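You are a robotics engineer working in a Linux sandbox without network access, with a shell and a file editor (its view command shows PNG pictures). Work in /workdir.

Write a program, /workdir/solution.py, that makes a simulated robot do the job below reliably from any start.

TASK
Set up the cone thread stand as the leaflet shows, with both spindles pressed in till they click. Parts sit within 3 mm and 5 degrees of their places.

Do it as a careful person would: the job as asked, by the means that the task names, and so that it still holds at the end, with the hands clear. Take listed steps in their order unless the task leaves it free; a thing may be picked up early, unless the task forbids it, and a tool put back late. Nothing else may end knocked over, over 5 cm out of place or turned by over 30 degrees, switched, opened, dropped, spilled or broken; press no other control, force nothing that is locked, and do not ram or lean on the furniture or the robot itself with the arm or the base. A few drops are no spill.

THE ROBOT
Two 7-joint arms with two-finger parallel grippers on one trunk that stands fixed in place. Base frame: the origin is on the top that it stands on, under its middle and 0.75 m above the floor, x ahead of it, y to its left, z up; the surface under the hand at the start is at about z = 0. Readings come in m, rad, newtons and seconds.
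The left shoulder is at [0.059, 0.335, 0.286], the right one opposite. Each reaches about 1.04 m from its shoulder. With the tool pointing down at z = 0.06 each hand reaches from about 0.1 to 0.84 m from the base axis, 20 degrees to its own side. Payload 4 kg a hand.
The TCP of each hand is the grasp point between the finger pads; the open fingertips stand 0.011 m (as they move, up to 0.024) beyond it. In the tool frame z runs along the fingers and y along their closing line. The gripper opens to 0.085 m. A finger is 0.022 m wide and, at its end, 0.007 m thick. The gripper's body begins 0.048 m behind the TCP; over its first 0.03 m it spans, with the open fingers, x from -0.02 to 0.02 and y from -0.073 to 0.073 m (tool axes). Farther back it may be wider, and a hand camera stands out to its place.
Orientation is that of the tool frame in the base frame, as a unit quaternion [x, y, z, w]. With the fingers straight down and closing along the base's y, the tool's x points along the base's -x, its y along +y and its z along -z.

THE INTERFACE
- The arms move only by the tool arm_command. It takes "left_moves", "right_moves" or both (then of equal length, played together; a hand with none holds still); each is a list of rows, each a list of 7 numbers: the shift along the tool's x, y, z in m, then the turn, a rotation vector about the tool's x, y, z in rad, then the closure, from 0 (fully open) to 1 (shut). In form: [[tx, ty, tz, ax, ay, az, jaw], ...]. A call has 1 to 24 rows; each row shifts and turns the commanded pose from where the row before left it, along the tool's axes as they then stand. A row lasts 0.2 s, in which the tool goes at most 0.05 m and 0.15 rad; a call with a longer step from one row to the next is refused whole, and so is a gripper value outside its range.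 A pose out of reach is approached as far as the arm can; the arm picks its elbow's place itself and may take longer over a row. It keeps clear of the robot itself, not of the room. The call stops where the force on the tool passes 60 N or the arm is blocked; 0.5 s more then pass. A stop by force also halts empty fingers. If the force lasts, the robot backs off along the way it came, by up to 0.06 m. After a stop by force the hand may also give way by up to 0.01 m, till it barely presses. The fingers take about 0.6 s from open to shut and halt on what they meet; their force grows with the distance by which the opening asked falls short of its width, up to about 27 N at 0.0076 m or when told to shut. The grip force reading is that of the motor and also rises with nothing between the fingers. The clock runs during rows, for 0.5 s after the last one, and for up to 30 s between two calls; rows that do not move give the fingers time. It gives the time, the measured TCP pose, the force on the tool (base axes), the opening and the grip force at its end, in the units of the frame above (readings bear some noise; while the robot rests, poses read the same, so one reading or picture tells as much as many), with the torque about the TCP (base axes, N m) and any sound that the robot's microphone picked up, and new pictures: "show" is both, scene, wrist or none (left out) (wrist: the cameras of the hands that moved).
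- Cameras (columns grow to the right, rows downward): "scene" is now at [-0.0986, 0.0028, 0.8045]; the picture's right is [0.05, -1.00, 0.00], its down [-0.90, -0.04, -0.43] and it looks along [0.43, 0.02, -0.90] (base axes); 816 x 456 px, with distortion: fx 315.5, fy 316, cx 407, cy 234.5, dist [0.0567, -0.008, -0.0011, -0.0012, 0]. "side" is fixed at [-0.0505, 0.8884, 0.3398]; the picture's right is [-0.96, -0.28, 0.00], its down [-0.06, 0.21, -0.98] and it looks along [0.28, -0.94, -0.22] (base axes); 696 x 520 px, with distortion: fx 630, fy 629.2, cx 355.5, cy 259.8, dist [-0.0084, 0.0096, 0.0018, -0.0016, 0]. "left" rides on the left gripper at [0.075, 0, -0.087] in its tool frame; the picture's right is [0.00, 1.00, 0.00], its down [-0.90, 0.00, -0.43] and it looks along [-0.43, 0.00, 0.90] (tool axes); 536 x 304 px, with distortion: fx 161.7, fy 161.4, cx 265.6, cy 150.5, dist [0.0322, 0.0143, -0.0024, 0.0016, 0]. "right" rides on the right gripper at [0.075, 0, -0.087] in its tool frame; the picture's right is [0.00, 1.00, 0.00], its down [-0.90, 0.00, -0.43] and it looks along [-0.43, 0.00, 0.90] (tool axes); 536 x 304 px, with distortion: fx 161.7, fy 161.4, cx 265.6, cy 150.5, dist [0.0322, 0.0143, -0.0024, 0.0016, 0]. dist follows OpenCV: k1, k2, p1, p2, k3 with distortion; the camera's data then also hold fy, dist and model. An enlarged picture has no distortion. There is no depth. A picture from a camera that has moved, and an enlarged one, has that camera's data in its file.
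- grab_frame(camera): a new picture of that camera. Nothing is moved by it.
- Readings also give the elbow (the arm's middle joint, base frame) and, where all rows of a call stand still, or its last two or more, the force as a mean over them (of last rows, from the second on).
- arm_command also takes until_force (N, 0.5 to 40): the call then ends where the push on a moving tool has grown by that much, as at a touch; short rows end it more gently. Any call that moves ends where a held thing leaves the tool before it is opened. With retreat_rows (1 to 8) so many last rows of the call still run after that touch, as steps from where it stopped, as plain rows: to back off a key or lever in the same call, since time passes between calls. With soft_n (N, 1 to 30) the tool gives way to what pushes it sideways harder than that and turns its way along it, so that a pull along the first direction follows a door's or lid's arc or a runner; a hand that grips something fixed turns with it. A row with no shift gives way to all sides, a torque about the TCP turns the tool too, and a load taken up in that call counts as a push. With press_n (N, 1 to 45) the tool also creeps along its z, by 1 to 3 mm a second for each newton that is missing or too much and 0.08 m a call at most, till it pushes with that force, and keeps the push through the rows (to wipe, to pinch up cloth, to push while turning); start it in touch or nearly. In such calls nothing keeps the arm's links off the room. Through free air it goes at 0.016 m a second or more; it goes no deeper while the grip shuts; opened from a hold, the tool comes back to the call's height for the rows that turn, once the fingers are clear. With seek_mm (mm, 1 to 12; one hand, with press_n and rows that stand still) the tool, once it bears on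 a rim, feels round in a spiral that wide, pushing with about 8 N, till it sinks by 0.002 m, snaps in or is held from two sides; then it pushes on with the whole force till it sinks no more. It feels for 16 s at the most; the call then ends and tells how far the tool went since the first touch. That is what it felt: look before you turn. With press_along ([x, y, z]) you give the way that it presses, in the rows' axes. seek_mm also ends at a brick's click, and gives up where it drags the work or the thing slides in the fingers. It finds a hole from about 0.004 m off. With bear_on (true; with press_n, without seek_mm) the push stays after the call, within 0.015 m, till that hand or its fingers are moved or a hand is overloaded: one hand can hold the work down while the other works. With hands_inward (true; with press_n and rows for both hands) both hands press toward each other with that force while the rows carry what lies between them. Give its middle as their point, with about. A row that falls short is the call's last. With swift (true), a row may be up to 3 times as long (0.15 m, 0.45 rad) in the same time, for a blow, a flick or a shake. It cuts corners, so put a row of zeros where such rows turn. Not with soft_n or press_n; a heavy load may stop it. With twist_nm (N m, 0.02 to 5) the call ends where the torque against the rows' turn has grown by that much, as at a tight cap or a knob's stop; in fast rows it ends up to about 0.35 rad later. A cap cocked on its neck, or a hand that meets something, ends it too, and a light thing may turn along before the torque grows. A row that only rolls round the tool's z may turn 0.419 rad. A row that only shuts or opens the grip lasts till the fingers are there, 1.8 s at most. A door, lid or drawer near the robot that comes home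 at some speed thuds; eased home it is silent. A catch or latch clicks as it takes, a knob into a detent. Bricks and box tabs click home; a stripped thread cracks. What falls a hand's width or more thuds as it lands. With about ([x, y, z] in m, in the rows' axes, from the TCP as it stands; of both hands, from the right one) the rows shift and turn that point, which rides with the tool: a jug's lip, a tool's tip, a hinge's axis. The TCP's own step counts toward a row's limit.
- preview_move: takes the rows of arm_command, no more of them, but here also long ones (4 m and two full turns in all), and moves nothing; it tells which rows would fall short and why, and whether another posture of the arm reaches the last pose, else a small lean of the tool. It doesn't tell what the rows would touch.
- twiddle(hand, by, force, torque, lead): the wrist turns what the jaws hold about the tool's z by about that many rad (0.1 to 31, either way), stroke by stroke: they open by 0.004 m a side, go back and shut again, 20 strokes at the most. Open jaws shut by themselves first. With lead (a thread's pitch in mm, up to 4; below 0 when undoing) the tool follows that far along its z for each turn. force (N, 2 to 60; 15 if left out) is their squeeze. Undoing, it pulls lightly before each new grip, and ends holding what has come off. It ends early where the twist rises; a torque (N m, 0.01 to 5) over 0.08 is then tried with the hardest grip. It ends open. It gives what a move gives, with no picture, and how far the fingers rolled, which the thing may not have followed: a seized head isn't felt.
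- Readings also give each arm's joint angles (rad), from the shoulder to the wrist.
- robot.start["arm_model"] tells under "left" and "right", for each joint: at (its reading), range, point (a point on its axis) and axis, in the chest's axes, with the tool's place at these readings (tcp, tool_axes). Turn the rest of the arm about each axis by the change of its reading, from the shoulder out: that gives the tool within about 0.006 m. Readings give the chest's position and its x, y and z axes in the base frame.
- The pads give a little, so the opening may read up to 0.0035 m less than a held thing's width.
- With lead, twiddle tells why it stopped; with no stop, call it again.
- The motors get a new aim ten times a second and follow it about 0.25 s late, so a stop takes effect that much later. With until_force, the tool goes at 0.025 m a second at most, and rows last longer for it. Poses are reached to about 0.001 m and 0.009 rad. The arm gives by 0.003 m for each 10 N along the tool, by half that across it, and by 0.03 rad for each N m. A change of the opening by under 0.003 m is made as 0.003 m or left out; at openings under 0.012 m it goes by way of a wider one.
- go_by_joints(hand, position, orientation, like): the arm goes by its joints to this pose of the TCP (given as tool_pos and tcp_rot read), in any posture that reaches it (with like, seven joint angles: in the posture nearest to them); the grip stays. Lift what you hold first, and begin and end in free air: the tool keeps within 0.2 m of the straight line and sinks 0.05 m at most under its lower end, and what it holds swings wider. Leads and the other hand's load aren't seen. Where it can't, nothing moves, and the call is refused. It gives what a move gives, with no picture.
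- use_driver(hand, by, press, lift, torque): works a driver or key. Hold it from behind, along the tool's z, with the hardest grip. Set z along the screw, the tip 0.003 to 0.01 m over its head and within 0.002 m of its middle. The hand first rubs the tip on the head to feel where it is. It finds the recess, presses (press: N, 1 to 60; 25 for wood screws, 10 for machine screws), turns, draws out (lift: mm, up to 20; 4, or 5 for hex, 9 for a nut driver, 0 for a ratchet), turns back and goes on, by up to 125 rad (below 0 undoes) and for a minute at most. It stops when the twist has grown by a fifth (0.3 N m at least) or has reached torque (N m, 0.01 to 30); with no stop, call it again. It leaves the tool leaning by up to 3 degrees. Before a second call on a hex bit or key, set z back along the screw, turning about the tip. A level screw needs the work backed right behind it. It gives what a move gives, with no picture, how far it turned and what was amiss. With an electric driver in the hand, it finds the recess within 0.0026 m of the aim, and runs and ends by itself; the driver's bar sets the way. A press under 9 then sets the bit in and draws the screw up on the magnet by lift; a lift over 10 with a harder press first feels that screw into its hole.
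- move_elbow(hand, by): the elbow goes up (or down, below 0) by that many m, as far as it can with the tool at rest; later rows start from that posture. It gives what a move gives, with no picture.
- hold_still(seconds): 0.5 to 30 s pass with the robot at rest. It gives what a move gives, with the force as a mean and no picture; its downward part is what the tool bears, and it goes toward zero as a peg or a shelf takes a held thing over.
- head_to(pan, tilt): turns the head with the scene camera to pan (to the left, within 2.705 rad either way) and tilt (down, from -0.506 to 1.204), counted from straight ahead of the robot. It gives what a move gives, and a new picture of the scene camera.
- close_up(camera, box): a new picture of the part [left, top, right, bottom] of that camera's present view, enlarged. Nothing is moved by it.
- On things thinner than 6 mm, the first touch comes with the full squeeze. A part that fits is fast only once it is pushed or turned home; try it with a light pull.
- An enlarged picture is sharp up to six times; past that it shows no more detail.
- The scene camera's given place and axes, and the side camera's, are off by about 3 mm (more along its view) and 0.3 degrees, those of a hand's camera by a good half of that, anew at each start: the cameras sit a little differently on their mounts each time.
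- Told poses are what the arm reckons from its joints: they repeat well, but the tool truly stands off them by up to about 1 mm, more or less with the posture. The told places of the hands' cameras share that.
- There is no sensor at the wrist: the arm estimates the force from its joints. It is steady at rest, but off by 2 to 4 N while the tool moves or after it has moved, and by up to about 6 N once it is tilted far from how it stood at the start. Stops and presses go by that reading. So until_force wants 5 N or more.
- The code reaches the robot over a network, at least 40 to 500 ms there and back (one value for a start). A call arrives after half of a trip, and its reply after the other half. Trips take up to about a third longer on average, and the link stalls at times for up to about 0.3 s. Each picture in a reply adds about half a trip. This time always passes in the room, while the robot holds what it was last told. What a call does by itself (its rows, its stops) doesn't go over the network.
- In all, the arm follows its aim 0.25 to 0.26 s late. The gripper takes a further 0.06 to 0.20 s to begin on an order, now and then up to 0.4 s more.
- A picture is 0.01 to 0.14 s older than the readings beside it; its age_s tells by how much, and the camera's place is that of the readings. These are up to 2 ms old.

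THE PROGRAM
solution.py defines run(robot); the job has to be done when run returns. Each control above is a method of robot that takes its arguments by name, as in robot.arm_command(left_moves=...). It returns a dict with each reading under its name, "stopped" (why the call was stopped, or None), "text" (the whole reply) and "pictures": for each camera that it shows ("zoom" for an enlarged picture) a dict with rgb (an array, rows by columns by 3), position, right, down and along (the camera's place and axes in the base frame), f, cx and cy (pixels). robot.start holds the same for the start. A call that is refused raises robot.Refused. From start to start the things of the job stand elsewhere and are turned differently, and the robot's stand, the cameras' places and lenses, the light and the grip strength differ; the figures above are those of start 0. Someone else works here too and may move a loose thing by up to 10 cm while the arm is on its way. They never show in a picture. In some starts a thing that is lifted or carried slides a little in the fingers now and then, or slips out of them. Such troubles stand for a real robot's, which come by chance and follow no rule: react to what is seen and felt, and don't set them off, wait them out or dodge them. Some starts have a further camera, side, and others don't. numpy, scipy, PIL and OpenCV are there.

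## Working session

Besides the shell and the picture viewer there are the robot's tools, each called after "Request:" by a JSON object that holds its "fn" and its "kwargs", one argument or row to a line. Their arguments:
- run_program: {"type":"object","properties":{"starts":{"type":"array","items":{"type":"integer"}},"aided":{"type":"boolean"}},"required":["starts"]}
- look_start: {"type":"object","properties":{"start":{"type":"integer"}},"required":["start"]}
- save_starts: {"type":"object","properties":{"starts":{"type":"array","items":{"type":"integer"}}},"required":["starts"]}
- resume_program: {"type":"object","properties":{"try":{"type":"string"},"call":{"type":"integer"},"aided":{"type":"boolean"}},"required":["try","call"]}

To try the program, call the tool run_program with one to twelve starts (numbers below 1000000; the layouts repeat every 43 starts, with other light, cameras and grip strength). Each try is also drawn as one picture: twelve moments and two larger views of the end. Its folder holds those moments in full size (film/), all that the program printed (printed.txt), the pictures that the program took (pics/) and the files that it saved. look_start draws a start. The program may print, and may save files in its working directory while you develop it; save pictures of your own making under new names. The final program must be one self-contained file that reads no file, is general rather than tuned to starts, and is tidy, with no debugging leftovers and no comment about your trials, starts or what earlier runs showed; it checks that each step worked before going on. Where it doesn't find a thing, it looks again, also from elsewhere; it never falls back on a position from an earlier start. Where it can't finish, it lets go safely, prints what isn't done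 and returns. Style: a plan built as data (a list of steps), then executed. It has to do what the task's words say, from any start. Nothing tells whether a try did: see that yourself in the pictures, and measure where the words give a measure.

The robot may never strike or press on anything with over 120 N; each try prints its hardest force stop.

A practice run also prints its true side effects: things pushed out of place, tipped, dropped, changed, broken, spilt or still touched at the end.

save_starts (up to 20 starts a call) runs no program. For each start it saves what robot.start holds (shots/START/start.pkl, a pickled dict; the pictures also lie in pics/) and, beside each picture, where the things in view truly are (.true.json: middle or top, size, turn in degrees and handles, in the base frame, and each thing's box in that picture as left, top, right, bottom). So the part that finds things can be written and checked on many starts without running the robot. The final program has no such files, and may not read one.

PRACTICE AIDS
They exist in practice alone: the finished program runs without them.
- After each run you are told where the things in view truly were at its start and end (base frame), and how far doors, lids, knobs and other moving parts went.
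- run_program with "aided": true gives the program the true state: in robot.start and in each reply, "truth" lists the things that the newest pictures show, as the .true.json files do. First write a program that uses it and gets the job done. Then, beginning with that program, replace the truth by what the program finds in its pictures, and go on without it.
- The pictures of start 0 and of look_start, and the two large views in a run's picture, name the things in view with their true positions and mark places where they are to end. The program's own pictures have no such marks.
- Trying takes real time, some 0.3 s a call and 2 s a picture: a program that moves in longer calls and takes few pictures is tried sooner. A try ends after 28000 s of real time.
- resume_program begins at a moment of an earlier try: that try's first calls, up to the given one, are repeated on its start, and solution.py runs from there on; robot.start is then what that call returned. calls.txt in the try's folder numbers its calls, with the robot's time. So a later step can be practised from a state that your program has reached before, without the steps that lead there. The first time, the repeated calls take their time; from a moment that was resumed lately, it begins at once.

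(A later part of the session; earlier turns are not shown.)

```bash
cd /workdir && ls && wc -l src/* && cat src/a_geometry.py src/e_kit.py
```

```text
__pycache__
build.sh
exp1.py
exp2.py
exp3.py
exp4.py
exp_lib.py
pics
runs
shots
solution.py
src
start0
tools
   89 src/a_geometry.py
  104 src/b_shapes.py
  255 src/c_vision.py
   82 src/d_chain.py
  180 src/e_kit.py
  170 src/f_rig.py
  207 src/g_bench.py
  282 src/h_planner.py
  348 src/i_job.py
 1717 total
import functools
import itertools
import re
from dataclasses import dataclass

import cv2
import numpy as np
from scipy.ndimage import gaussian_filter1d, maximum_filter1d
from scipy.spatial.transform import Rotation

HANDS = ("left", "right")
UP = np.array([0.0, 0.0, 1.0])
MM = 0.001
DEG = np.pi / 180
WIDE_OPEN = 85


# ---------------------------------------------------------------- geometry

def unit(v):
    v = np.asarray(v, float)
    return v / np.maximum(np.linalg.norm(v, axis=-1, keepdims=True), 1e-12)


def frame(position=(0, 0, 0), turn=(0, 0, 0)):
    """A pose (4 x 4) from a position and a rotation vector."""
    pose = np.eye(4)
    pose[:3, :3] = Rotation.from_rotvec(turn).as_matrix()
    pose[:3, 3] = position
    return pose


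def spun(yaw):
    return frame(turn=yaw * UP)


def inverse(pose):
    back = np.eye(4)
    back[:3, :3] = pose[:3, :3].T
    back[:3, 3] = -pose[:3, 3] @ pose[:3, :3]
    return back


def carry(pose, points):
    """Points given in a pose's own axes, in the axes that the pose is given in."""
    return np.asarray(points) @ pose[:3, :3].T + pose[:3, 3]


def shifted(pose, by):
    return frame(by) @ pose


def at_height(pose, height):
    return shifted(pose, (height - pose[2, 3]) * UP)


def turn_between(a, b):
    """The rotation vector, in a's axes, that turns pose a into pose b."""
    return Rotation.from_matrix(a[:3, :3].T @ b[:3, :3]).as_rotvec()


def apart(a, b):
    """Distance and angle between two poses."""
    return np.linalg.norm(a[:3, 3] - b[:3, 3]), np.linalg.norm(turn_between(a, b))


def blend(a, b, share):
    pose = a @ frame(turn=share * turn_between(a, b))
    pose[:3, 3] += share * (b[:3, 3] - a[:3, 3])
    return pose


def lean_of(pose):
    return float(np.arccos(np.clip(pose[2, 2], -1, 1)))


def yaw_of(pose):
    return float(np.arctan2(pose[1, 0], pose[0, 0]))


def circle(count):
    return np.arange(count) * 2 * np.pi / count


def line(start, end, stride):
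    """Poses after start up to end, at most a stride (m) and four times that (rad) apart."""
    distance, angle = apart(start, end)
    count = max(1, int(np.ceil(max(distance / stride, angle / min(4 * stride, 0.14)))))
    return [blend(start, end, (index + 1) / count) for index in range(count)]


# ---------------------------------------------------------------- the kit and the robot's own body

HOLE = 58.2
ACROSS = (0, np.pi / 2, 0)
DOWN = frame(turn=(np.pi, 0, 0))


def resting(lean, height, headings, centre):
    """Poses in which a thing's axis leans by so many degrees, with its point `centre` mm up the axis at this height."""
    rest = frame(MM * height * UP, (0, lean * DEG, 0)) @ frame(-MM * centre * UP)
    return [spun(heading) @ rest for heading in headings]


@dataclass(eq=False)
class Kind:
    """A sort of thing: how it looks, how it may rest, how it is taken and how it goes onto the stand."""
    shape: Shape
    rests: list
    centre: float = 0       # mm up its axis to its middle
    step: float = 4         # mm between the spots at which it is searched for
    spins: tuple = (0,)     # the turns about its axis that leave it the same
    grips: tuple = ()
    mouth: float = 0        # mm over the table at which its foot meets what guides it to its seat
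    stances: tuple = ()     # how it may be put down on the table, the best way first
    reversible: bool = False
    clicks: bool = False

    @property
    def round(self):
        return len(self.spins) > 2

    def rise(self, seat):
        """From how far over its seat it is lowered."""
        return MM * self.mouth + 0.035 - seat[2, 3]

    def turned(self, pose):
        """A pose, and all those about its axis that come to the same."""
        return pose @ np.array([spun(angle) for angle in self.spins])


@dataclass(frozen=True)
class Grip:
    """A way to hold a thing; lengths in mm, angles in degrees."""
    height: float           # up the thing's axis to the point between the pads
    bite: float             # from that point to the fingertips
    width: float
    tilts: tuple            # of the tool from the axis, about the closing line; over 0 toward the camera
    spin: float = 0
    cost: float = 0
    pinch: bool = False     # a thin thing that lies flat is held by the pads' lowest corners; the bite is theirs

    @property
    def opening(self):
        return min(self.width + (16 if self.pinch else 30), WIDE_OPEN)

    @property
    def poise(self):
        """How far over its place the hand stops; a pinch feels its way down from there."""
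        return 4 * MM * self.pinch * UP

    def pose(self, tilt):
        """The tool's pose in the thing's axes."""
        aside, bite = 0, self.bite
        if self.pinch:
            aside, bite = np.sign(tilt) * (11 - bite * np.cos(tilt * DEG)), bite * abs(np.sin(tilt * DEG))
        return (frame(MM * self.height * UP, self.spin * DEG * UP) @ DOWN @ frame(turn=(0, -tilt * DEG, 0))
                @ frame(MM * np.array([aside, 0, bite - fingertip(self.width)])))


def fingertip(opening):
    """How far the fingertips stand beyond the TCP at this opening; in mm."""
    return np.sqrt(57.2 ** 2 - (opening / 2 - 4.9) ** 2) - 33


def both(*tilts):
    return tuple(sign * tilt for tilt in tilts for sign in (1, -1))


def base_kind():
    shape = Shape(tone=(-1, 1, 0)).body([(8.4, 0.6), (8.4, 20)], half=(89.6, 41.6))
    shape.block((-13, 13), (-13, 13), (20, 34), toned=False).mark((0, 0, 34), half=(5.4, 5.4))
    shape.mark((HOLE, 0, 20), 4.2).mark((-HOLE, 0, 20), 4.2).mark((0, -40, 20.5), half=(30, 6.2))
    return Kind(shape, resting(0, 0, circle(60), 0), step=6)


def board_kind(half_width, *rack):
    shape = Shape(tone=(-0.6, 0, 0.2)).block((-half_width, half_width), (-95, 95), (0, 8)).block(*rack, toned=False)
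    return Kind(shape, resting(0, 0, circle(60), 0), step=7)


def leaflet_kind():
    shape = Shape(tone=(0.1, 0.2, 0.3)).body([(0, -4), (0, 0)], half=(210, 151), at=(0, -19, 133), turn=(1.04, 0, 0))
    return Kind(shape, resting(0, 0, np.arange(-130, -49, 2.5) * DEG, 0), centre=133, step=10)


def spindle_kind():
    shape = Shape().body([(3, 0), (4, 1), (4, 84), (3, 85)], sharp=())
    grips = (Grip(76, 12, 8, (0, *both(15, 30))), Grip(72, 10, 8, both(45, 60), cost=1),
             Grip(68, 3, 8, both(50, 60, 70, 80, 90), cost=3, pinch=True))
    return Kind(shape, resting(90, 8, circle(48)[:24], 42.5), 42.5, 3, circle(24), grips, mouth=20,
                stances=resting(90, 4, [0], 42.5), reversible=True, clicks=True)


def holder_kind():
    shape = Shape(tone=(0.1, 0.2, 0.3))
    shape.body([(22, 0), (22, 3.2), (17.5, 3.2), (14.6, 33.8), (12, 37)], sharp=(0, 2))
    shape.mark((0, 0, 37), 4.4).mark((0, 0, 0), 4.4, facing=-1)
    rests = (resting(0, 22, [0], 18) + resting(17, 23, circle(8), 18) + resting(103, 20, circle(16), 18)
             + resting(180, 22, [0], 18))
    grips = (Grip(22, 13, 33, (0, *both(15, 30))), Grip(22, 8, 33, both(45, 60, 75, 90, 120, 135), cost=1))
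    return Kind(shape, rests, 18, 3, circle(24), grips, mouth=92, stances=[frame(), *resting(103, 18, [0], 18)])


def cone_kind(tone):
    shape = Shape(tone).body([(22.2, 0), (21.3, 8)], sharp=(0,), toned=False)
    shape.body([(24, 8), (27, 11.5), (20.5, 71), (17.8, 75)], sharp=(0,))
    shape.body([(12.7, 75), (11.6, 85)], toned=False).mark((0, 0, 85), 9).mark((0, 0, 0), 20, facing=-1)
    rests = resting(0, 46, [0], 42) + resting(96, 25, circle(24), 42) + resting(70, 36, circle(24), 42)
    grips = (Grip(58, 16, 46, (0, *both(15, 30))), Grip(48, 12, 47, both(35, 45, 55, 65, 80, 95), cost=0.3))
    return Kind(shape, rests, 42, 4, circle(24), grips, mouth=92, stances=[frame(), *resting(96, 23, [0], 42)])


def mast_kind():
    shape = Shape().block((-5, 5), (-5, 5), (0, 225)).body([(1.9, -52), (1.9, 52)], at=(0, 0, 219), turn=ACROSS, sharp=())
    for x in (-59, 59):
        shape.body([(7.2, 216.6), (7.2, 221.6)], at=(x, 0, 0), sharp=()).mark((x, 0, 221.6), 3.2)
    rests = [rest @ spun(np.pi / 2) for rest in resting(90, 9, circle(96), 130)]
    grips = (Grip(208, 16, 10, (15, 25)), Grip(208, 16, 10, (0, 35, -20), cost=1),
             Grip(150, 14, 10, both(45, 60, 75), 90, cost=2),
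             Grip(145, 5, 10, both(45, 55, 65, 75, 90), 90, cost=4, pinch=True))
    return Kind(shape, rests, 130, 4, (0, np.pi), grips, mouth=34, stances=rests[:1])


BASE, LEAFLET = base_kind(), leaflet_kind()
SPINDLE_BOARD = board_kind(80, (-65, 15), (41, 69), (8, 24))
MAST_BOARD = board_kind(90, (-20, 20), (42, 78), (8, 34))
SPINDLE, HOLDER, MAST = spindle_kind(), holder_kind(), mast_kind()
RED_CONE, BLUE_CONE = cone_kind((0.8, -0.8, 0)), cone_kind((0, -0.4, 0.4))


@functools.cache
def fingers(opening):
    """The moving parts of a gripper at this opening (mm), in the tool's axes."""
    shape, tip, inner = Shape(), fingertip(opening), opening / 2
    for side in (-1, 1):
        shape.block((-11, 11), sorted(side * np.array([inner, inner + 7])), (tip - 37.5, tip))
        shape.block((-11, 11), sorted(side * np.array([inner + 6, inner + 15])), (tip - 46, tip - 13))
        shape.block((-19, 19), sorted(side * np.array([inner + 3, inner + 31])), (tip - 66, tip - 38))
    knuckles = 62 + 0.13 * opening
    return shape.block((-20, 20), (-knuckles, knuckles), (-95, -48))


def pads_shape():
    shape = Shape()
    for y in (-45.9, 45.9):
        shape.body([(4.6, -3.3), (4.6, 3.3)], half=(6.4, 18.4), at=(0, y, -12.5), turn=(np.pi / 2, 0, 0), sharp=())
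    return shape


def wrist_shape():
    shape = Shape().body([(42, -310), (42, -85)]).block((40, 106), (-22, 22), (-121, -79))
    return shape.block((-62, -20), (-22, 22), (-124, -81)).block((30, 85), (-53, 53), (-172, -138))


@functools.cache
def rod_shape(length, radius):
    return Shape().body([(0.6 * radius, -radius), (radius, -0.4 * radius), (radius, length + 0.4 * radius),
                         (0.6 * radius, length + radius)])


def rod(start, end, radius):
    """A round link between two points."""
    turn = Rotation.align_vectors([end - start], [UP])[0].as_rotvec()
    return Thing(rod_shape(round(np.linalg.norm(end - start) / MM, -1), radius), frame(start, turn))


OPEN_PADS, WRIST = pads_shape(), wrist_shape()
HEAD_FOOT = Thing(Shape().body([(52, 0), (52, 45)]).block((-100, 85), (-28, 28), (45, 105)), frame())
```

```bash
cd /workdir && cat src/i_job.py
```

```text
# ---------------------------------------------------------------- the job

@dataclass
class Step:
    """One step of the leaflet: a part, and its seat in mm along the base (label in front) and over the table."""
    text: str
    kind: Kind
    along: float
    height: float

    @property
    def seat(self):
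        return frame(MM * np.array([self.along, 0, self.height]))


PLAN = [
    Step("press the left spindle into the base", SPINDLE, -HOLE, 7),
    Step("press the right spindle into the base", SPINDLE, HOLE, 7),
    Step("slide a holder onto the left spindle", HOLDER, -HOLE, 20),
    Step("slide a holder onto the right spindle", HOLDER, HOLE, 20),
    Step("set the red cone on the left holder", RED_CONE, -HOLE, 24),
    Step("set the blue cone on the right holder", BLUE_CONE, HOLE, 24),
    Step("stand the mast in its socket, eyes over the cones", MAST, 0, 8),
]
TRIES = 10


class Job:
    """Carries out the steps of the plan."""

    def __init__(self, robot):
        self.rig = Rig(robot)
        self.bench = Bench(self.rig)
        self.planner = Planner(self.rig, self.bench)

    # moving about

    def travel(self, arm, target, onward=()):
        path = self.planner.route(arm, target, onward)
        if path:
            self.rig.play(arm, path)
        return bool(path)

    def park(self, arm, index=0):
        station = self.planner.station(arm, index)
        if apart(arm.pose, station)[0] > 0.02 and not self.travel(arm, station):
            raise Trouble(f"no way for the {arm.name} hand to its station")
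        if not arm.part and arm.asked < WIDE_OPEN:
            self.rig.set_fingers(arm, WIDE_OPEN)

    def park_both(self, index=0):
        for arm in sorted(self.rig.arms, key=lambda arm: arm.pose[2, 3]):
            self.park(arm, index)

    def back_off(self, arm):
        self.rig.go(arm, arm.pose @ STANDOFF, 0.02)

    def trim(self, arm, point, aim):
        """Make up for what the arm stays off: bring a point, given in the tool's axes, to its aim."""
        for _ in range(4):
            off = aim - carry(arm.pose, point)
            if np.linalg.norm(off) < 0.4 * MM or self.rig.feel(arm, shifted(arm.pose, 0.75 * off), 0.003):
                break

    # finding things

    def survey(self):
        for arm in self.rig.arms:
            self.rig.go(arm, at_height(arm.pose, max(arm.pose[2, 3], 0.33)))
        self.park_both()
        for arm in self.rig.arms:
            self.rig.calibrate(arm)
        self.rig.turn_head(-0.15, 1.12)
        wide = self.rig.look(self.rig.scene, [[0.45, -0.5, 0], [0.45, 0.45, 0], [0.7, 0, 0.3]])
        self.bench.spot(self.bench.leaflet, [wide])
        self.find(self.bench.parts)

    def find(self, parts):
        """Look for those parts that aren't known: round where they were last, then from one station after another."""
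        for part in parts:
            if part.seen and not part.known:
                self.find_near(part, part.middle()[:3, 3] * [1, 1, 0])
        for index in range(len(STATIONS)):
            lost = [part for part in parts if not part.known]
            if lost:
                self.park_both(index)
                views = self.bench.overview()
                for part in lost:
                    self.bench.spot(part, views)

    def find_near(self, part, point):
        self.park_both()
        if self.bench.spot(part, self.bench.around(point)):
            return
        arm = max(self.rig.arms, key=lambda arm: (not arm.part, arm.side * point[1]))
        if self.travel(arm, frame((max(point[0], 0.25) + 0.05, point[1], 0.26)) @ DOWN):
            self.bench.spot(part, self.bench.around(point))

    # handling parts

    def take(self, part, grasps):
        """Pick a part up by the first grasp that can be reached; gives the arm that holds it, or None."""
        for grasp in grasps[:8]:
            arm, target = grasp.arm, grasp.aim(grasp.start)
            self.park(self.rig.other(arm))
            if abs(arm.asked - grasp.grip.opening) > 3:
                self.rig.set_fingers(arm, grasp.grip.opening)
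            if self.travel(arm, target @ STANDOFF, line(target @ STANDOFF, target, 0.015)):
                part.pose = grasp.start
                self.close_in(arm, part, grasp)
                self.grip(arm, part, grasp)
                self.rig.go(arm, shifted(arm.pose, LIFT * UP), 0.012)
                return arm
        return None

    def close_in(self, arm, part, grasp):
        """Bring the open fingers round a part in stages, looking at it before each."""
        own = self.rig.cameras[arm]
        second = [camera for camera in self.bench.cameras_for(part.middle()[:3, 3], 2) if camera is not own][:1]
        try:
            for cameras, slack, back in (([own, *second], 3, 0.04), ([own], 2, 0)):
                self.bench.follow(part, cameras, slack)
                target = grasp.aim(part.pose)
                self.rig.go(arm, target @ frame(carry(inverse(target), arm.pose[:3, 3]) * UP))
                if self.rig.feel(arm, target @ frame(-back * UP), 0.005):
                    raise Trouble(f"the hand met something on its way to the {part.name}")
            self.bench.follow(part, [own], 2)
        except Trouble:
            self.back_off(arm)
            raise
        off = (grasp.aim(part.pose) - arm.pose)[:3, 3] * [1, 1, 0]
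        if np.linalg.norm(off) > 0.7 * MM:
            self.rig.feel(arm, shifted(arm.pose, off), 0.003)
        if grasp.grip.pinch and self.rig.feel(arm, shifted(arm.pose, -0.012 * UP), 0.001):
            self.trim(arm, 0 * UP, arm.pose[:3, 3] + 1.3 * MM * UP)

    def grip(self, arm, part, grasp):
        width = grasp.grip.width
        self.rig.set_fingers(arm, width - 14)
        if abs(arm.opening - width) > 2 + 0.15 * width:
            opening = arm.opening
            self.let_go(arm, grasp.grip.opening)
            raise Trouble(f"the fingers closed to {opening:.0f} mm on the {part.name}")
        arm.part, arm.hold, arm.gripped = part, grasp.hold(inverse(arm.pose) @ part.pose), arm.opening

    def let_go(self, arm, opening):
        arm.part = None
        self.rig.set_fingers(arm, opening)
        self.back_off(arm)

    def bring(self, arm, goals, rise):
        """Carry the held part to some way over one of the goals; gives that goal, or None."""
        self.park(self.rig.other(arm))
        for goal in self.planner.placings(arm, goals, rise)[:8]:
            tool = goal @ inverse(arm.hold)
            above = shifted(tool, rise * UP)
            if self.travel(arm, above, line(above, tool, 0.02) + line(tool, tool @ STANDOFF, 0.04)):
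                return goal
        return None

    def put_down(self, arm):
        """Set the held part down on free table; tells whether that worked."""
        part = arm.part
        for stance in part.kind.stances:
            if self.bring(arm, self.planner.spare_places(part, stance), LIFT) is not None:
                self.rig.feel(arm, shifted(arm.pose, -0.045 * UP), 0.002)
                self.let_go(arm, arm.gripped + RELEASE)
                return True
        return False

    def set_aside(self, part):
        """Move a part to where it is out of the way and easy to take."""
        for stance in part.kind.stances:
            arm = self.take(part, self.planner.grasps(part, self.planner.spare_places(part, stance)))
            if arm:
                return self.put_down(arm)
        return False

    def fetch(self, parts, goal):
        """Take whichever of the parts is easiest to bring to a goal, having made room for that if need be."""
        blocker = self.planner.on_seat(parts[0], goal)
        goals, rise = parts[0].kind.turned(goal), parts[0].kind.rise(goal)
        if blocker is None or blocker in parts:
            choices = [(part, self.planner.grasps(part, goals, rise)) for part in ([blocker] if blocker else parts)]
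            for part, grasps in sorted(choices, key=lambda choice: choice[1][0].cost if choice[1] else np.inf):
                arm = self.take(part, grasps)
                if arm:
                    return arm
            part, grasps = choices[0]
            helpful = (other for other in self.planner.loose(part) if self.planner.grasps(part, goals, rise, other))
            blocker = part if grasps else next(helpful, part)
        if self.set_aside(blocker):
            raise Trouble(f"the {blocker.name} had to be moved first")
        blocker.known = any(arm.part is blocker for arm in self.rig.arms)
        raise Trouble(f"no way to move the {blocker.name}")

    # putting parts onto the stand

    def insert(self, arm, seat):
        part, base = arm.part, self.bench.base
        mouth = MM * part.kind.mouth
        goal = self.bring(arm, part.kind.turned(base.pose @ seat), part.kind.rise(seat))
        if goal is None:
            self.put_down(arm)
            raise Trouble(f"no way to carry the {part.name} to its place")
        seat = inverse(base.pose) @ goal
        self.bench.follow(base, [self.rig.cameras[arm]], 3)
        goal = base.pose @ seat
        if self.rig.feel(arm, at_height(goal, mouth + 0.014) @ inverse(arm.hold), 0.005):
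            self.rig.go(arm, shifted(arm.pose, 0.01 * UP))
        self.align(arm, at_height(goal, mouth + 0.003))
        self.lower(arm, mouth, goal[2, 3])
        self.let_go(arm, arm.gripped + RELEASE)

    def align(self, arm, hover):
        """Bring the held part to a pose just over its seat, measuring it against the base."""
        part = arm.part
        for _ in range(4):
            match = self.bench.gauge(part, arm, Play((2, 0.8, 2.5), (1, 3, 1), arm.pose))
            if match.quality > FAINT:
                arm.hold, part.pose = inverse(arm.pose) @ match.pose, match.pose
            if part.kind.round:
                hover = hover @ spun(yaw_of(inverse(hover) @ part.pose))
            distance, angle = apart(hover, part.pose)
            print("  align", part.name, np.round(1000 * (hover - part.pose)[:3, 3], 2), np.round(angle / DEG, 2), np.round(match.agreed, 2), np.round(match.spread[:3] * 1000, 2))  # DEV
            if distance > 1.5 * MM or angle > 0.7 * DEG:
                self.rig.feel(arm, hover @ inverse(arm.hold), 0.004)
            self.trim(arm, arm.hold[:3, 3], hover[:3, 3])
            if distance < 2 * MM and angle < 1.5 * DEG:
                break

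    def lower(self, arm, mouth, height):
        """Feed the held part in at the mouth of its seat and down to the height at which it sits."""
        part = arm.part

        def down_to(level, stride, force=TOUCH):
            touched = self.rig.feel(arm, shifted(arm.pose, (level - part.pose[2, 3]) * UP), stride, force)
            print("  down", touched, np.round(1000 * (part.pose[:3, 3] - start), 1), round(1000 * (part.pose[2, 3] - height), 1), self.rig.clicked)  # DEV
            return touched

        start = part.pose[:3, 3].copy()  # DEV
        if down_to(mouth - 0.007, 0.0015) and part.pose[2, 3] > mouth - 0.004:
            self.rig.seek(arm)
            print("  sought", np.round(1000 * (part.pose[:3, 3] - start), 1))  # DEV
            if part.pose[2, 3] > mouth - 0.002:
                self.rig.go(arm, shifted(arm.pose, 0.02 * UP))
                raise Trouble(f"the {part.name} did not go in")
        if part.pose[2, 3] > height + 0.008:
            down_to(height + 0.005, 0.005, TOUCH + 3)
        down_to(height - 0.006, 0.0015)
        if part.kind.clicks and not self.rig.clicked:
            down_to(height - 0.006, 0.0015, 25)

    def press(self, part, goal):
        """Press a spindle home with shut fingertips."""
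        tools = part.kind.turned(goal) @ Grip(2 * part.kind.centre, 0, 0, ()).pose(0)
        choices = [(cost, arm, tool) for arm in self.rig.arms
                   for cost, tool in zip(self.planner.rate(arm, tools, 0, self.bench.known(part), LIFT), tools) if cost < np.inf]
        for _, arm, tool in sorted(choices, key=lambda choice: choice[0] + apart(choice[1].pose, choice[2])[0])[:12]:
            self.park(self.rig.other(arm))
            self.rig.set_fingers(arm, 0)
            above = shifted(tool, 0.03 * UP)
            if self.travel(arm, above, line(above, shifted(tool, 0.002 * UP), 0.01)):
                self.bench.follow(self.bench.base, [self.rig.cameras[arm]], 2)
                self.rig.feel(arm, shifted(tool, 0.006 * UP), 0.005)
                self.rig.feel(arm, shifted(tool, -0.02 * UP), 0.002, 40)
                print("  fingertips", self.rig.clicked)  # DEV
                self.back_off(arm)
                return arm
        raise Trouble(f"no way to press on the {part.name}")

    def measure(self, part, arm, seat):
        """Look where a part that should be on its seat is."""
        part.pose = self.bench.base.pose @ seat
        match = self.bench.gauge(part, arm, Play((1, 1, 3), (1, 1, 1), part.pose))
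        print("  seated", np.round(1000 * (inverse(part.pose) @ match.pose)[:3, 3], 2), round(lean_of(match.pose) / DEG, 1), np.round(match.agreed, 2))  # DEV
        part.pose, part.known = match.pose, match.quality > FAINT

    def sits(self, part, seat):
        """Whether a part is within 3 mm and 5 degrees of a seat; one that clicks may still stand on its catch."""
        off = inverse(self.bench.base.pose @ seat) @ part.pose
        askew = 0 if part.kind.round else abs(np.sin(yaw_of(off)))
        return (part.known and np.linalg.norm(off[:2, 3]) < 3 * MM and max(lean_of(off), askew) < 5 * DEG
                and abs(off[2, 3]) < (10 if part.kind.clicks else 3) * MM)

    # the steps

    def attempt(self, step):
        base = self.bench.base
        parts = [part for part in self.bench.parts if part.kind is step.kind and part.seat is None]
        for part in parts:
            part.homes = [home for home in part.homes if home[0] is not base] + [(base, step.seat)] * part.seen
        self.find([base, *parts])
        if not base.known or not any(part.known for part in parts):
            raise Trouble(f"can't find the {parts[0].name if base.known else base.name}")
        arm = next((arm for arm in self.rig.arms if arm.part), None)
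        if arm and arm.part not in parts and not self.put_down(arm):
            raise Trouble(f"no place to put down the {arm.part.name}")
        part = next((part for part in parts if self.sits(part, step.seat)), None)
        if part is None or arm and arm.part:
            arm = arm if arm and arm.part else self.fetch([part for part in parts if part.known], base.pose @ step.seat)
            part = arm.part
            self.insert(arm, step.seat)
            self.measure(part, arm, step.seat)
        if part.kind.clicks and not self.rig.clicked and self.sits(part, step.seat):
            self.press(part, base.pose @ step.seat)
        if not (self.rig.clicked if part.kind.clicks else self.sits(part, step.seat)):
            raise Trouble(f"the {part.name} is not home")
        part.seat, part.known = step.seat, True
        self.bench.put(base, base.pose)

    def do(self, step):
        """Try a step till it has worked; tells whether it did."""
        self.rig.clicked = False
        for _ in range(TRIES):
            try:
                self.attempt(step)
                return True
            except Trouble as trouble:
                print(f"{step.text}: {trouble}")
        return False

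    def withdraw(self):
        """Put down whatever is held and take the hands clear."""
        for arm in self.rig.arms:
            try:
                if arm.part and not self.put_down(arm):
                    self.rig.feel(arm, at_height(arm.pose, 0), 0.004)
                    self.let_go(arm, arm.gripped + RELEASE)
                self.park(arm)
            except Trouble as trouble:
                print(trouble)


def run(robot):
    job = Job(robot)
    steps = list(PLAN)
    try:
        job.survey()
        while steps and job.do(steps[0]):
            print("done:", steps.pop(0).text)
    except Trouble as trouble:
        print(trouble)
    job.withdraw()
    for step in steps:
        print("not done:", step.text)
```

```bash
cd /workdir && cat src/f_rig.py src/g_bench.py
```

```text
# ---------------------------------------------------------------- the robot

RELEASE = 20                # mm by which the fingers open to let go
TOUCH = 7                   # N


class Trouble(Exception):
    """Something went otherwise than planned; the step can be tried anew."""


class Arm:
    """One arm: its newest readings, and the part that it holds (`hold` is that part's pose in the tool's axes)."""

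    def __init__(self, name, start):
        chest = frame(start["chest position"], Rotation.from_matrix(np.transpose(start["chest axes"])).as_rotvec())
        self.name = name
        self.chain = Chain(start["arm_model"][name], chest)
        self.side = np.sign(self.chain.shoulder[1])
        self.column = rod(self.chain.shoulder * [1, 1, 0], self.chain.shoulder, 50)
        self.asked = WIDE_OPEN
        self.part = self.hold = self.gripped = None
        self.read(start)

    def read(self, reply):
        self.pose = frame(reply[f"{self.name}_tool_pos"], Rotation.from_quat(reply[f"{self.name}_tcp_rot"]).as_rotvec())
        self.joints = np.array(reply[f"{self.name}_joint angles"])
        self.opening = reply[f"{self.name}_grip_width"] / MM
        if self.part:
            self.part.pose = self.pose @ self.hold

    def body(self, joints=None):
        """The arm's solids from the table to the fingers; the wrist, which bears the camera, comes last."""
        points, _, tool = (each[0] for each in self.chain.forward(self.joints if joints is None else joints))
        tool = self.pose if joints is None else tool
        return [self.column, rod(points[1], points[3], 56), rod(points[3], points[5], 50),
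                Thing(fingers(round(self.opening)), tool), Thing(WRIST, tool)]


class Camera:
    """A camera's lens, where it is said to sit, and by how much that has been found to be off (`mend`)."""

    def __init__(self, name, picture, arm=None):
        self.name, self.arm = name, arm
        self.lens = np.array([[picture["f"], 0, picture["cx"]], [0, picture.get("fy", picture["f"]), picture["cy"]],
                              [0, 0, 1]], float)
        self.dist = np.array(picture.get("dist", np.zeros(5)), float)
        self.size = np.array(picture["rgb"].shape[1::-1])
        self.mount = (inverse(arm.pose) if arm else frame()) @ self.told(picture)
        self.mend = frame()
        self.doubt = 2 * MM if arm else 6 * MM

    @staticmethod
    def told(picture):
        axes = np.transpose([picture["right"], picture["down"], picture["along"]])
        return frame(picture["position"], Rotation.from_matrix(axes).as_rotvec())

    @property
    def pose(self):
        return (self.arm.pose if self.arm else frame()) @ self.mount @ self.mend

    def box(self, points):
        """The part of the picture to enlarge so as to show these points, or None where they are out of it."""
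        local = carry(inverse(self.pose), points)
        local = local[local[:, 2] > 0.02]
        if not len(local):
            return None
        flat = np.clip(local / local[:, 2:], -2, 2)
        pixels = cv2.projectPoints(flat, np.zeros(3), np.zeros(3), self.lens, self.dist)[0][:, 0]
        low, high = np.clip([pixels.min(0), pixels.max(0)], 0, self.size)
        if (high - low).min() < 4:
            return None
        span = self.size * max(((high - low) / self.size).max(), 1 / 6)
        low = np.clip((low + high - span) / 2, 0, self.size - span)
        return [int(round(edge)) for edge in (*low, *(low + span))]


class Rig:
    """The robot's controls, in terms of poses."""

    def __init__(self, robot):
        self.robot = robot
        self.arms = [Arm(name, robot.start) for name in HANDS]
        pictures = robot.start["pictures"]
        self.scene = Camera("scene", pictures["scene"])
        self.cameras = {arm: Camera(arm.name, pictures[arm.name], arm) for arm in self.arms}
        self.head = [HEAD_FOOT, rod(0.08 * UP, self.scene.pose[:3, 3] * [1, 0, 0.85] - [0.04, 0, 0], 26)]
        self.clicked = False

    def other(self, arm):
        return self.arms[1 - self.arms.index(arm)]

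    def call(self, control, **arguments):
        try:
            reply = getattr(self.robot, control)(**arguments)
        except self.robot.Refused as refusal:
            raise Trouble(f"{control} was refused: {refusal}") from refusal
        if "left_tool_pos" in reply:
            for arm in self.arms:
                arm.read(reply)
        self.clicked |= bool(re.search(r"heard:.*(snap|click)", reply["text"]))
        return reply

    def turn_head(self, pan, tilt):
        self.scene.mount = Camera.told(self.call("head_to", pan=pan, tilt=tilt)["pictures"]["scene"])

    def look(self, camera, points, margin=0.0):
        """An enlarged view of some points and a margin round them, or None if the camera doesn't face them."""
        box = camera.box((np.asarray(points)[:, None] + margin * np.vstack([np.eye(3), -np.eye(3)])).reshape(-1, 3))
        if box is None:
            return None
        picture = self.call("close_up", camera=camera.name, box=box)["pictures"]["zoom"]
        view = View(camera, picture, Camera.told(picture) @ camera.mend, camera.doubt)
        view.screen = view.screened([HEAD_FOOT] + [solid for arm in self.arms
                                                   for solid in arm.body()[:-1 if arm is camera.arm else None]])
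        return view

    def calibrate(self, arm):
        """Find how a hand's camera sits, from where it sees the open fingers."""
        camera = self.cameras[arm]
        view = self.look(camera, carry(arm.pose, OPEN_PADS.edges[OPEN_PADS.edges[:, 0, 2] > -0.015, 0]), 5 * MM)
        view.screen[:], view.doubt = np.inf, 0
        match = fit(OPEN_PADS, arm.pose, [view], Play((2, 2, 2), (0.1, 0.1, 0.1), arm.pose))
        if match.quality > 0.45:
            camera.mend = camera.mend @ inverse(view.pose) @ arm.pose @ inverse(match.pose) @ view.pose
            camera.doubt = MM

    @staticmethod
    def rows(arm, poses):
        return [[*(inverse(a) @ b)[:3, 3].tolist(), *turn_between(a, b).tolist(), 1 - arm.asked / WIDE_OPEN]
                for a, b in zip([arm.pose, *poses], poses)]

    def reaches(self, arm, poses):
        """Whether the robot expects to get through a path without falling short."""
        picks = np.unique(np.linspace(0, len(poses) - 1, 24).round().astype(int))
        reply = self.call("preview_move", **{f"{arm.name}_moves": self.rows(arm, [poses[index] for index in picks])})
        return "every row is in reach" in reply["text"]

    def play(self, arm, poses, **options):
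        """Take the tool through poses, a row each; tells whether a touch ended the move (with until_force)."""
        rows = self.rows(arm, poses)
        for first in range(0, len(rows), 24):
            reply = self.call("arm_command", **{f"{arm.name}_moves": rows[first:first + 24]}, **options)
            stopped = reply["stopped"] or ""
            if arm.part and ("left the tool" in stopped or arm.opening < arm.asked + 2):
                part, arm.part = arm.part, None
                part.known = False
                self.set_fingers(arm, arm.gripped + RELEASE)
                raise Trouble(f"the {part.name} slipped out of the fingers")
            if stopped and options:
                return True
            if stopped or "out of reach" in reply["text"]:
                raise Trouble(f"the {arm.name} arm fell short: {stopped or 'out of reach'}")
        return False

    def go(self, arm, target, stride=0.03, **options):
        return self.play(arm, line(arm.pose, target, stride), **options)

    def feel(self, arm, target, stride, force=TOUCH):
        """Go toward a target till something is touched; tells whether it was."""
        return self.go(arm, target, stride, until_force=force)

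    def seek(self, arm):
        """Feel round for the hole on whose rim the held part stands."""
        self.play(arm, [arm.pose] * 2, press_n=8, seek_mm=4, press_along=(-UP @ arm.pose[:3, :3]).tolist())

    def set_fingers(self, arm, opening):
        arm.asked = float(np.clip(opening, 0, WIDE_OPEN))
        self.play(arm, [arm.pose])


# ---------------------------------------------------------------- what is on the table

TABLE = ((0.0, -0.72), (0.56, 0.62))
LEAFLET_ZONE = ((0.42, -0.45), (0.72, 0.45))
SURE = 0.56                 # the quality of a fit from which a thing counts as found
FAINT = 0.45                # and from which it counts as seen where it is expected


class Part(Thing):
    """A thing on the table. `homes` are the things, and the poses on them, where it is looked for first."""

    def __init__(self, name, kind, homes=()):
        super().__init__(kind.shape, frame())
        self.name, self.kind, self.homes = name, kind, homes
        self.seen = False       # ever
        self.known = False      # to be at its pose now
        self.seat = None        # its pose on the base, once it sits there

    @property
    def racked(self):
        return self.kind in (SPINDLE, MAST) and lean_of(self.pose) < 0.2

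    def middle(self, pose=None):
        return (self.pose if pose is None else pose) @ frame(MM * self.kind.centre * UP)

    def corners(self, pose=None):
        return carry(self.pose if pose is None else pose, np.concatenate(self.shape.hulls))

    def play(self, pose, slack):
        """How far the part may be from a pose in which it was seen or is expected."""
        if not self.kind.grips:
            return Play((slack, slack, 0.5), (0.1, 0.1, 0.6 * slack), pose)
        tilt = (0.4 if self.kind in (SPINDLE, MAST) and lean_of(pose) < 0.2 else 1.5) * slack
        return Play((slack,) * 3, (tilt, tilt, 0 if self.kind.round else slack), self.middle(pose))


class Bench:
    """Finds the things on the table and keeps track of them."""

    def __init__(self, rig):
        self.rig = rig
        self.leaflet, self.base = Part("leaflet", LEAFLET), Part("base", BASE)
        spindle_board, mast_board = Part("spindle board", SPINDLE_BOARD), Part("mast board", MAST_BOARD)
        rack = [(spindle_board, frame(MM * np.array([x, 55, 8]))) for x in (0, -50)]
        self.parts = [self.leaflet, self.base, spindle_board, mast_board,
                      Part("mast", MAST, [(mast_board, frame(MM * np.array([0, 60, 8])))]),
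                      Part("spindle", SPINDLE, rack), Part("spindle", SPINDLE, rack),
                      Part("red cone", RED_CONE), Part("blue cone", BLUE_CONE),
                      Part("holder", HOLDER), Part("holder", HOLDER)]

    def known(self, *without):
        return [part for part in self.parts if part.known and part not in without]

    def screens(self, part, pose):
        """The things that may hide some of a part: all others, but for those that it rests on."""
        level = part.middle(pose)[2, 3] + 0.015
        return [other for other in self.known(part) if other.corners()[:, 2].max() > level
                and (other.seat is None or self.base.known)]

    def put(self, part, pose):
        """Take a part to be at this pose; what is seated on the base goes with it."""
        part.pose, part.known, part.seen = pose, True, True
        for other in self.parts:
            if part is self.base and other.seat is not None:
                other.pose = pose @ other.seat

    def cameras_for(self, point, count):
        """The cameras that have the clearest view of a point, the nearer the better."""
        def blur(camera):
            local = carry(inverse(camera.pose), point)
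            sight = np.linspace(point, camera.pose[:3, 3], 40)[2:-6]
            solids = [solid for arm in self.rig.arms for solid in arm.body()]
            hidden = min(solid.distance(sight).min() for solid in solids) < 0
            outside = (np.abs(local[:2]) * np.diag(camera.lens)[:2] > 0.48 * camera.size * local[2]).any()
            return np.linalg.norm(local) / camera.lens[0, 0] + hidden + 2 * outside
        cameras = sorted([self.rig.scene, *self.rig.cameras.values()], key=blur)
        return [camera for camera in cameras[:count] if camera is cameras[0] or blur(camera) < 2]

    def inspect(self, part, pose, cameras, slack):
        """Fit a part, near a pose, to new close views."""
        views = [self.rig.look(camera, part.corners(pose), 0.02) for camera in cameras]
        views = [view for view in views if view]
        return fit(part.shape, pose, views, part.play(pose, slack), self.screens(part, pose)), views

    def follow(self, part, cameras, slack):
        """Look whether a part is still where it was, and refine its pose."""
        match, _ = self.inspect(part, part.pose, cameras, slack)
        if match.quality < FAINT:
            part.known = False
            raise Trouble(f"the {part.name} is not where it was")
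        self.put(part, match.pose)

    def look_down(self, zones):
        """Views of zones of the table, each given as a camera, a middle (x, y) and half a width."""
        views = [self.rig.look(camera, [[x + half, y, 0], [x - half, y, 0], [x, y + half, 0], [x, y - half, 0]])
                 for camera, (x, y), half in zones]
        return [view for view in views if view]

    def overview(self):
        """Views of the whole table from the head, and of what lies under each hand."""
        return self.look_down([(self.rig.scene, (0.27, y), 0.29) for y in (-0.38, 0.22)]
                              + [(camera, arm.pose[:2, 3] * [0.8, 1], 0.24) for arm, camera in self.rig.cameras.items()])

    def around(self, point):
        return self.look_down([(camera, point[:2], 0.16) for camera in self.cameras_for(point, 2)])

    def guesses(self, part, views):
        """Poses at which a part may be, the likeliest first; those in a home come before all others."""
        yield from (thing.pose @ place for thing, place in part.homes if thing.known)
        ranked = []
        region = LEAFLET_ZONE if part is self.leaflet else TABLE
        masks = [other for other in self.known(part) if other.kind.grips and (other.seat is None or self.base.known)
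                 or other is self.leaflet]
        for view in views:
            for pose, score in search(part.kind, view, region, masks):
                match = fit(part.shape, pose, [view], part.play(pose, 4), self.screens(part, pose))
                ranked.append((self.merit(part, match, [view]) + score, match.pose))
        tried = []
        for merit, pose in sorted(ranked, key=lambda guess: -guess[0]):
            if merit > 0.75 and len(tried) < 4 and all(not self.alike(part, pose, other) for other in tried):
                tried.append(pose)
                yield pose

    def merit(self, part, match, views):
        """How well a match looks like the part. A lying rod must end where it should, unlike the edge of a board."""
        if part.kind is not SPINDLE or lean_of(match.pose) < 0.2:
            return match.likeness
        beyond = [match.pose @ frame(side * 2 * MM * part.kind.centre * UP) for side in (-1, 1)]
        runs_on = max(fit(part.shape, pose, views, Play((0.3,) * 3, (0.2,) * 3, pose)).likeness for pose in beyond)
        return match.likeness - max(runs_on - 0.4, 0)

    @staticmethod
    def alike(part, a, b):
        distance, angle = apart(part.middle(a), part.middle(b))
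        return distance < 0.012 and (a[:3, 2] @ b[:3, 2] > 0.97 if part.kind.round else angle < 0.2)

    def taken(self, part, pose):
        """Whether another thing of its sort is already known to be there."""
        return any(bool(other.kind.grips) == bool(part.kind.grips) and (other.seat is None or other.kind is part.kind)
                   and apart(part.middle(pose), other.middle())[0] < (0.015 if part.kind.grips else 0.08)
                   for other in self.known(part))

    def spot(self, part, views):
        """Search views for a part and check each guess from close by; tells whether it was found."""
        best, found = SURE, None
        for pose in self.guesses(part, views):
            if self.taken(part, pose):
                continue
            cameras = [self.rig.scene] if part is self.leaflet else self.cameras_for(part.middle(pose)[:3, 3], 2)
            match, close = self.inspect(part, pose, cameras, 4)
            merit = self.merit(part, match, close)
            if merit > best and not self.taken(part, match.pose):
                best, found = merit, (match, close)
            if found and (best > SURE + 0.08 or part.kind in (SPINDLE, MAST) and lean_of(found[0].pose) < 0.2):
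                break
        if found:
            self.put(part, self.label_in_front(*found) if part is self.base else found[0].pose)
        if found and part is self.base:
            self.register(self.rig.look(self.rig.scene, part.corners(), 0.02))
        return bool(found)

    @staticmethod
    def label_in_front(match, views):
        """The base's pose, turned end for end if the brass label is on the other side."""
        label = MM * np.mgrid[-26:27:4, -43:-36:3, 20:21].reshape(3, -1).T
        poses, brass = [match.pose, match.pose @ spun(np.pi)], np.zeros(2)
        for view, (index, pose) in itertools.product(views, enumerate(poses)):
            points = carry(pose, label)
            colours = np.log(sample(view.rgb, view.project(points)[0][None])[0] + 25)
            brass[index] += np.clip(colours @ [1, -0.7, -0.3], 0, 0.15) @ view.shows(points, view.screen)
        return poses[brass.argmax()]

    def register(self, view):
        """Shift a view so that the base lies in it just where it is taken to be; tells whether that worked."""
        slack = 2.5 + view.doubt / MM
        pose, view.doubt = self.base.pose, 0
        match = fit(BASE.shape, pose, [view], Play((slack,) * 3, (0.3, 0.3, 0.8), pose), self.screens(self.base, pose))
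        if match.quality < SURE:
            return False
        mended = pose @ inverse(match.pose) @ view.pose
        if view.camera is self.rig.scene:
            view.camera.mend, view.camera.doubt = inverse(view.camera.mount) @ mended, 2 * MM
        view.pose, view.doubt = mended, 0.15 * MM + np.linalg.norm(match.spread[:2]) / 2
        return True

    def gauge(self, part, arm, play):
        """Measure a part on or just over the base, against the base, from all sides that show it."""
        corners = part.corners()
        foot = np.array([*part.pose[:2, 3], 0.02])
        window = np.vstack([corners * [1, 1, 0] + np.minimum(corners[:, 2:], 0.15) * UP,
                            foot + 0.04 * np.column_stack([np.cos(circle(8)), np.sin(circle(8)), np.zeros(8)])])
        own = self.rig.cameras[arm]
        cameras = [own] + [camera for camera in self.cameras_for(part.pose[:3, 3], 3) if camera is not own]
        views = [self.rig.look(camera, window, 0.005) for camera in cameras]
        views = [view for view in views if view and self.register(view)]
        if not views:
            self.base.known = False
            raise Trouble("the base is not where it was")
        matches = []
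        for scale in (1, 3):
            wider = Play(scale * np.array(play.shift), scale * np.array(play.turn), play.pivot)
            matches.append(fit(part.shape, part.pose, views, wider, self.screens(part, part.pose)))
            if matches[-1].quality > SURE:
                break
        return max(matches, key=lambda match: match.quality - 0.05 * (match is not matches[0]))
```

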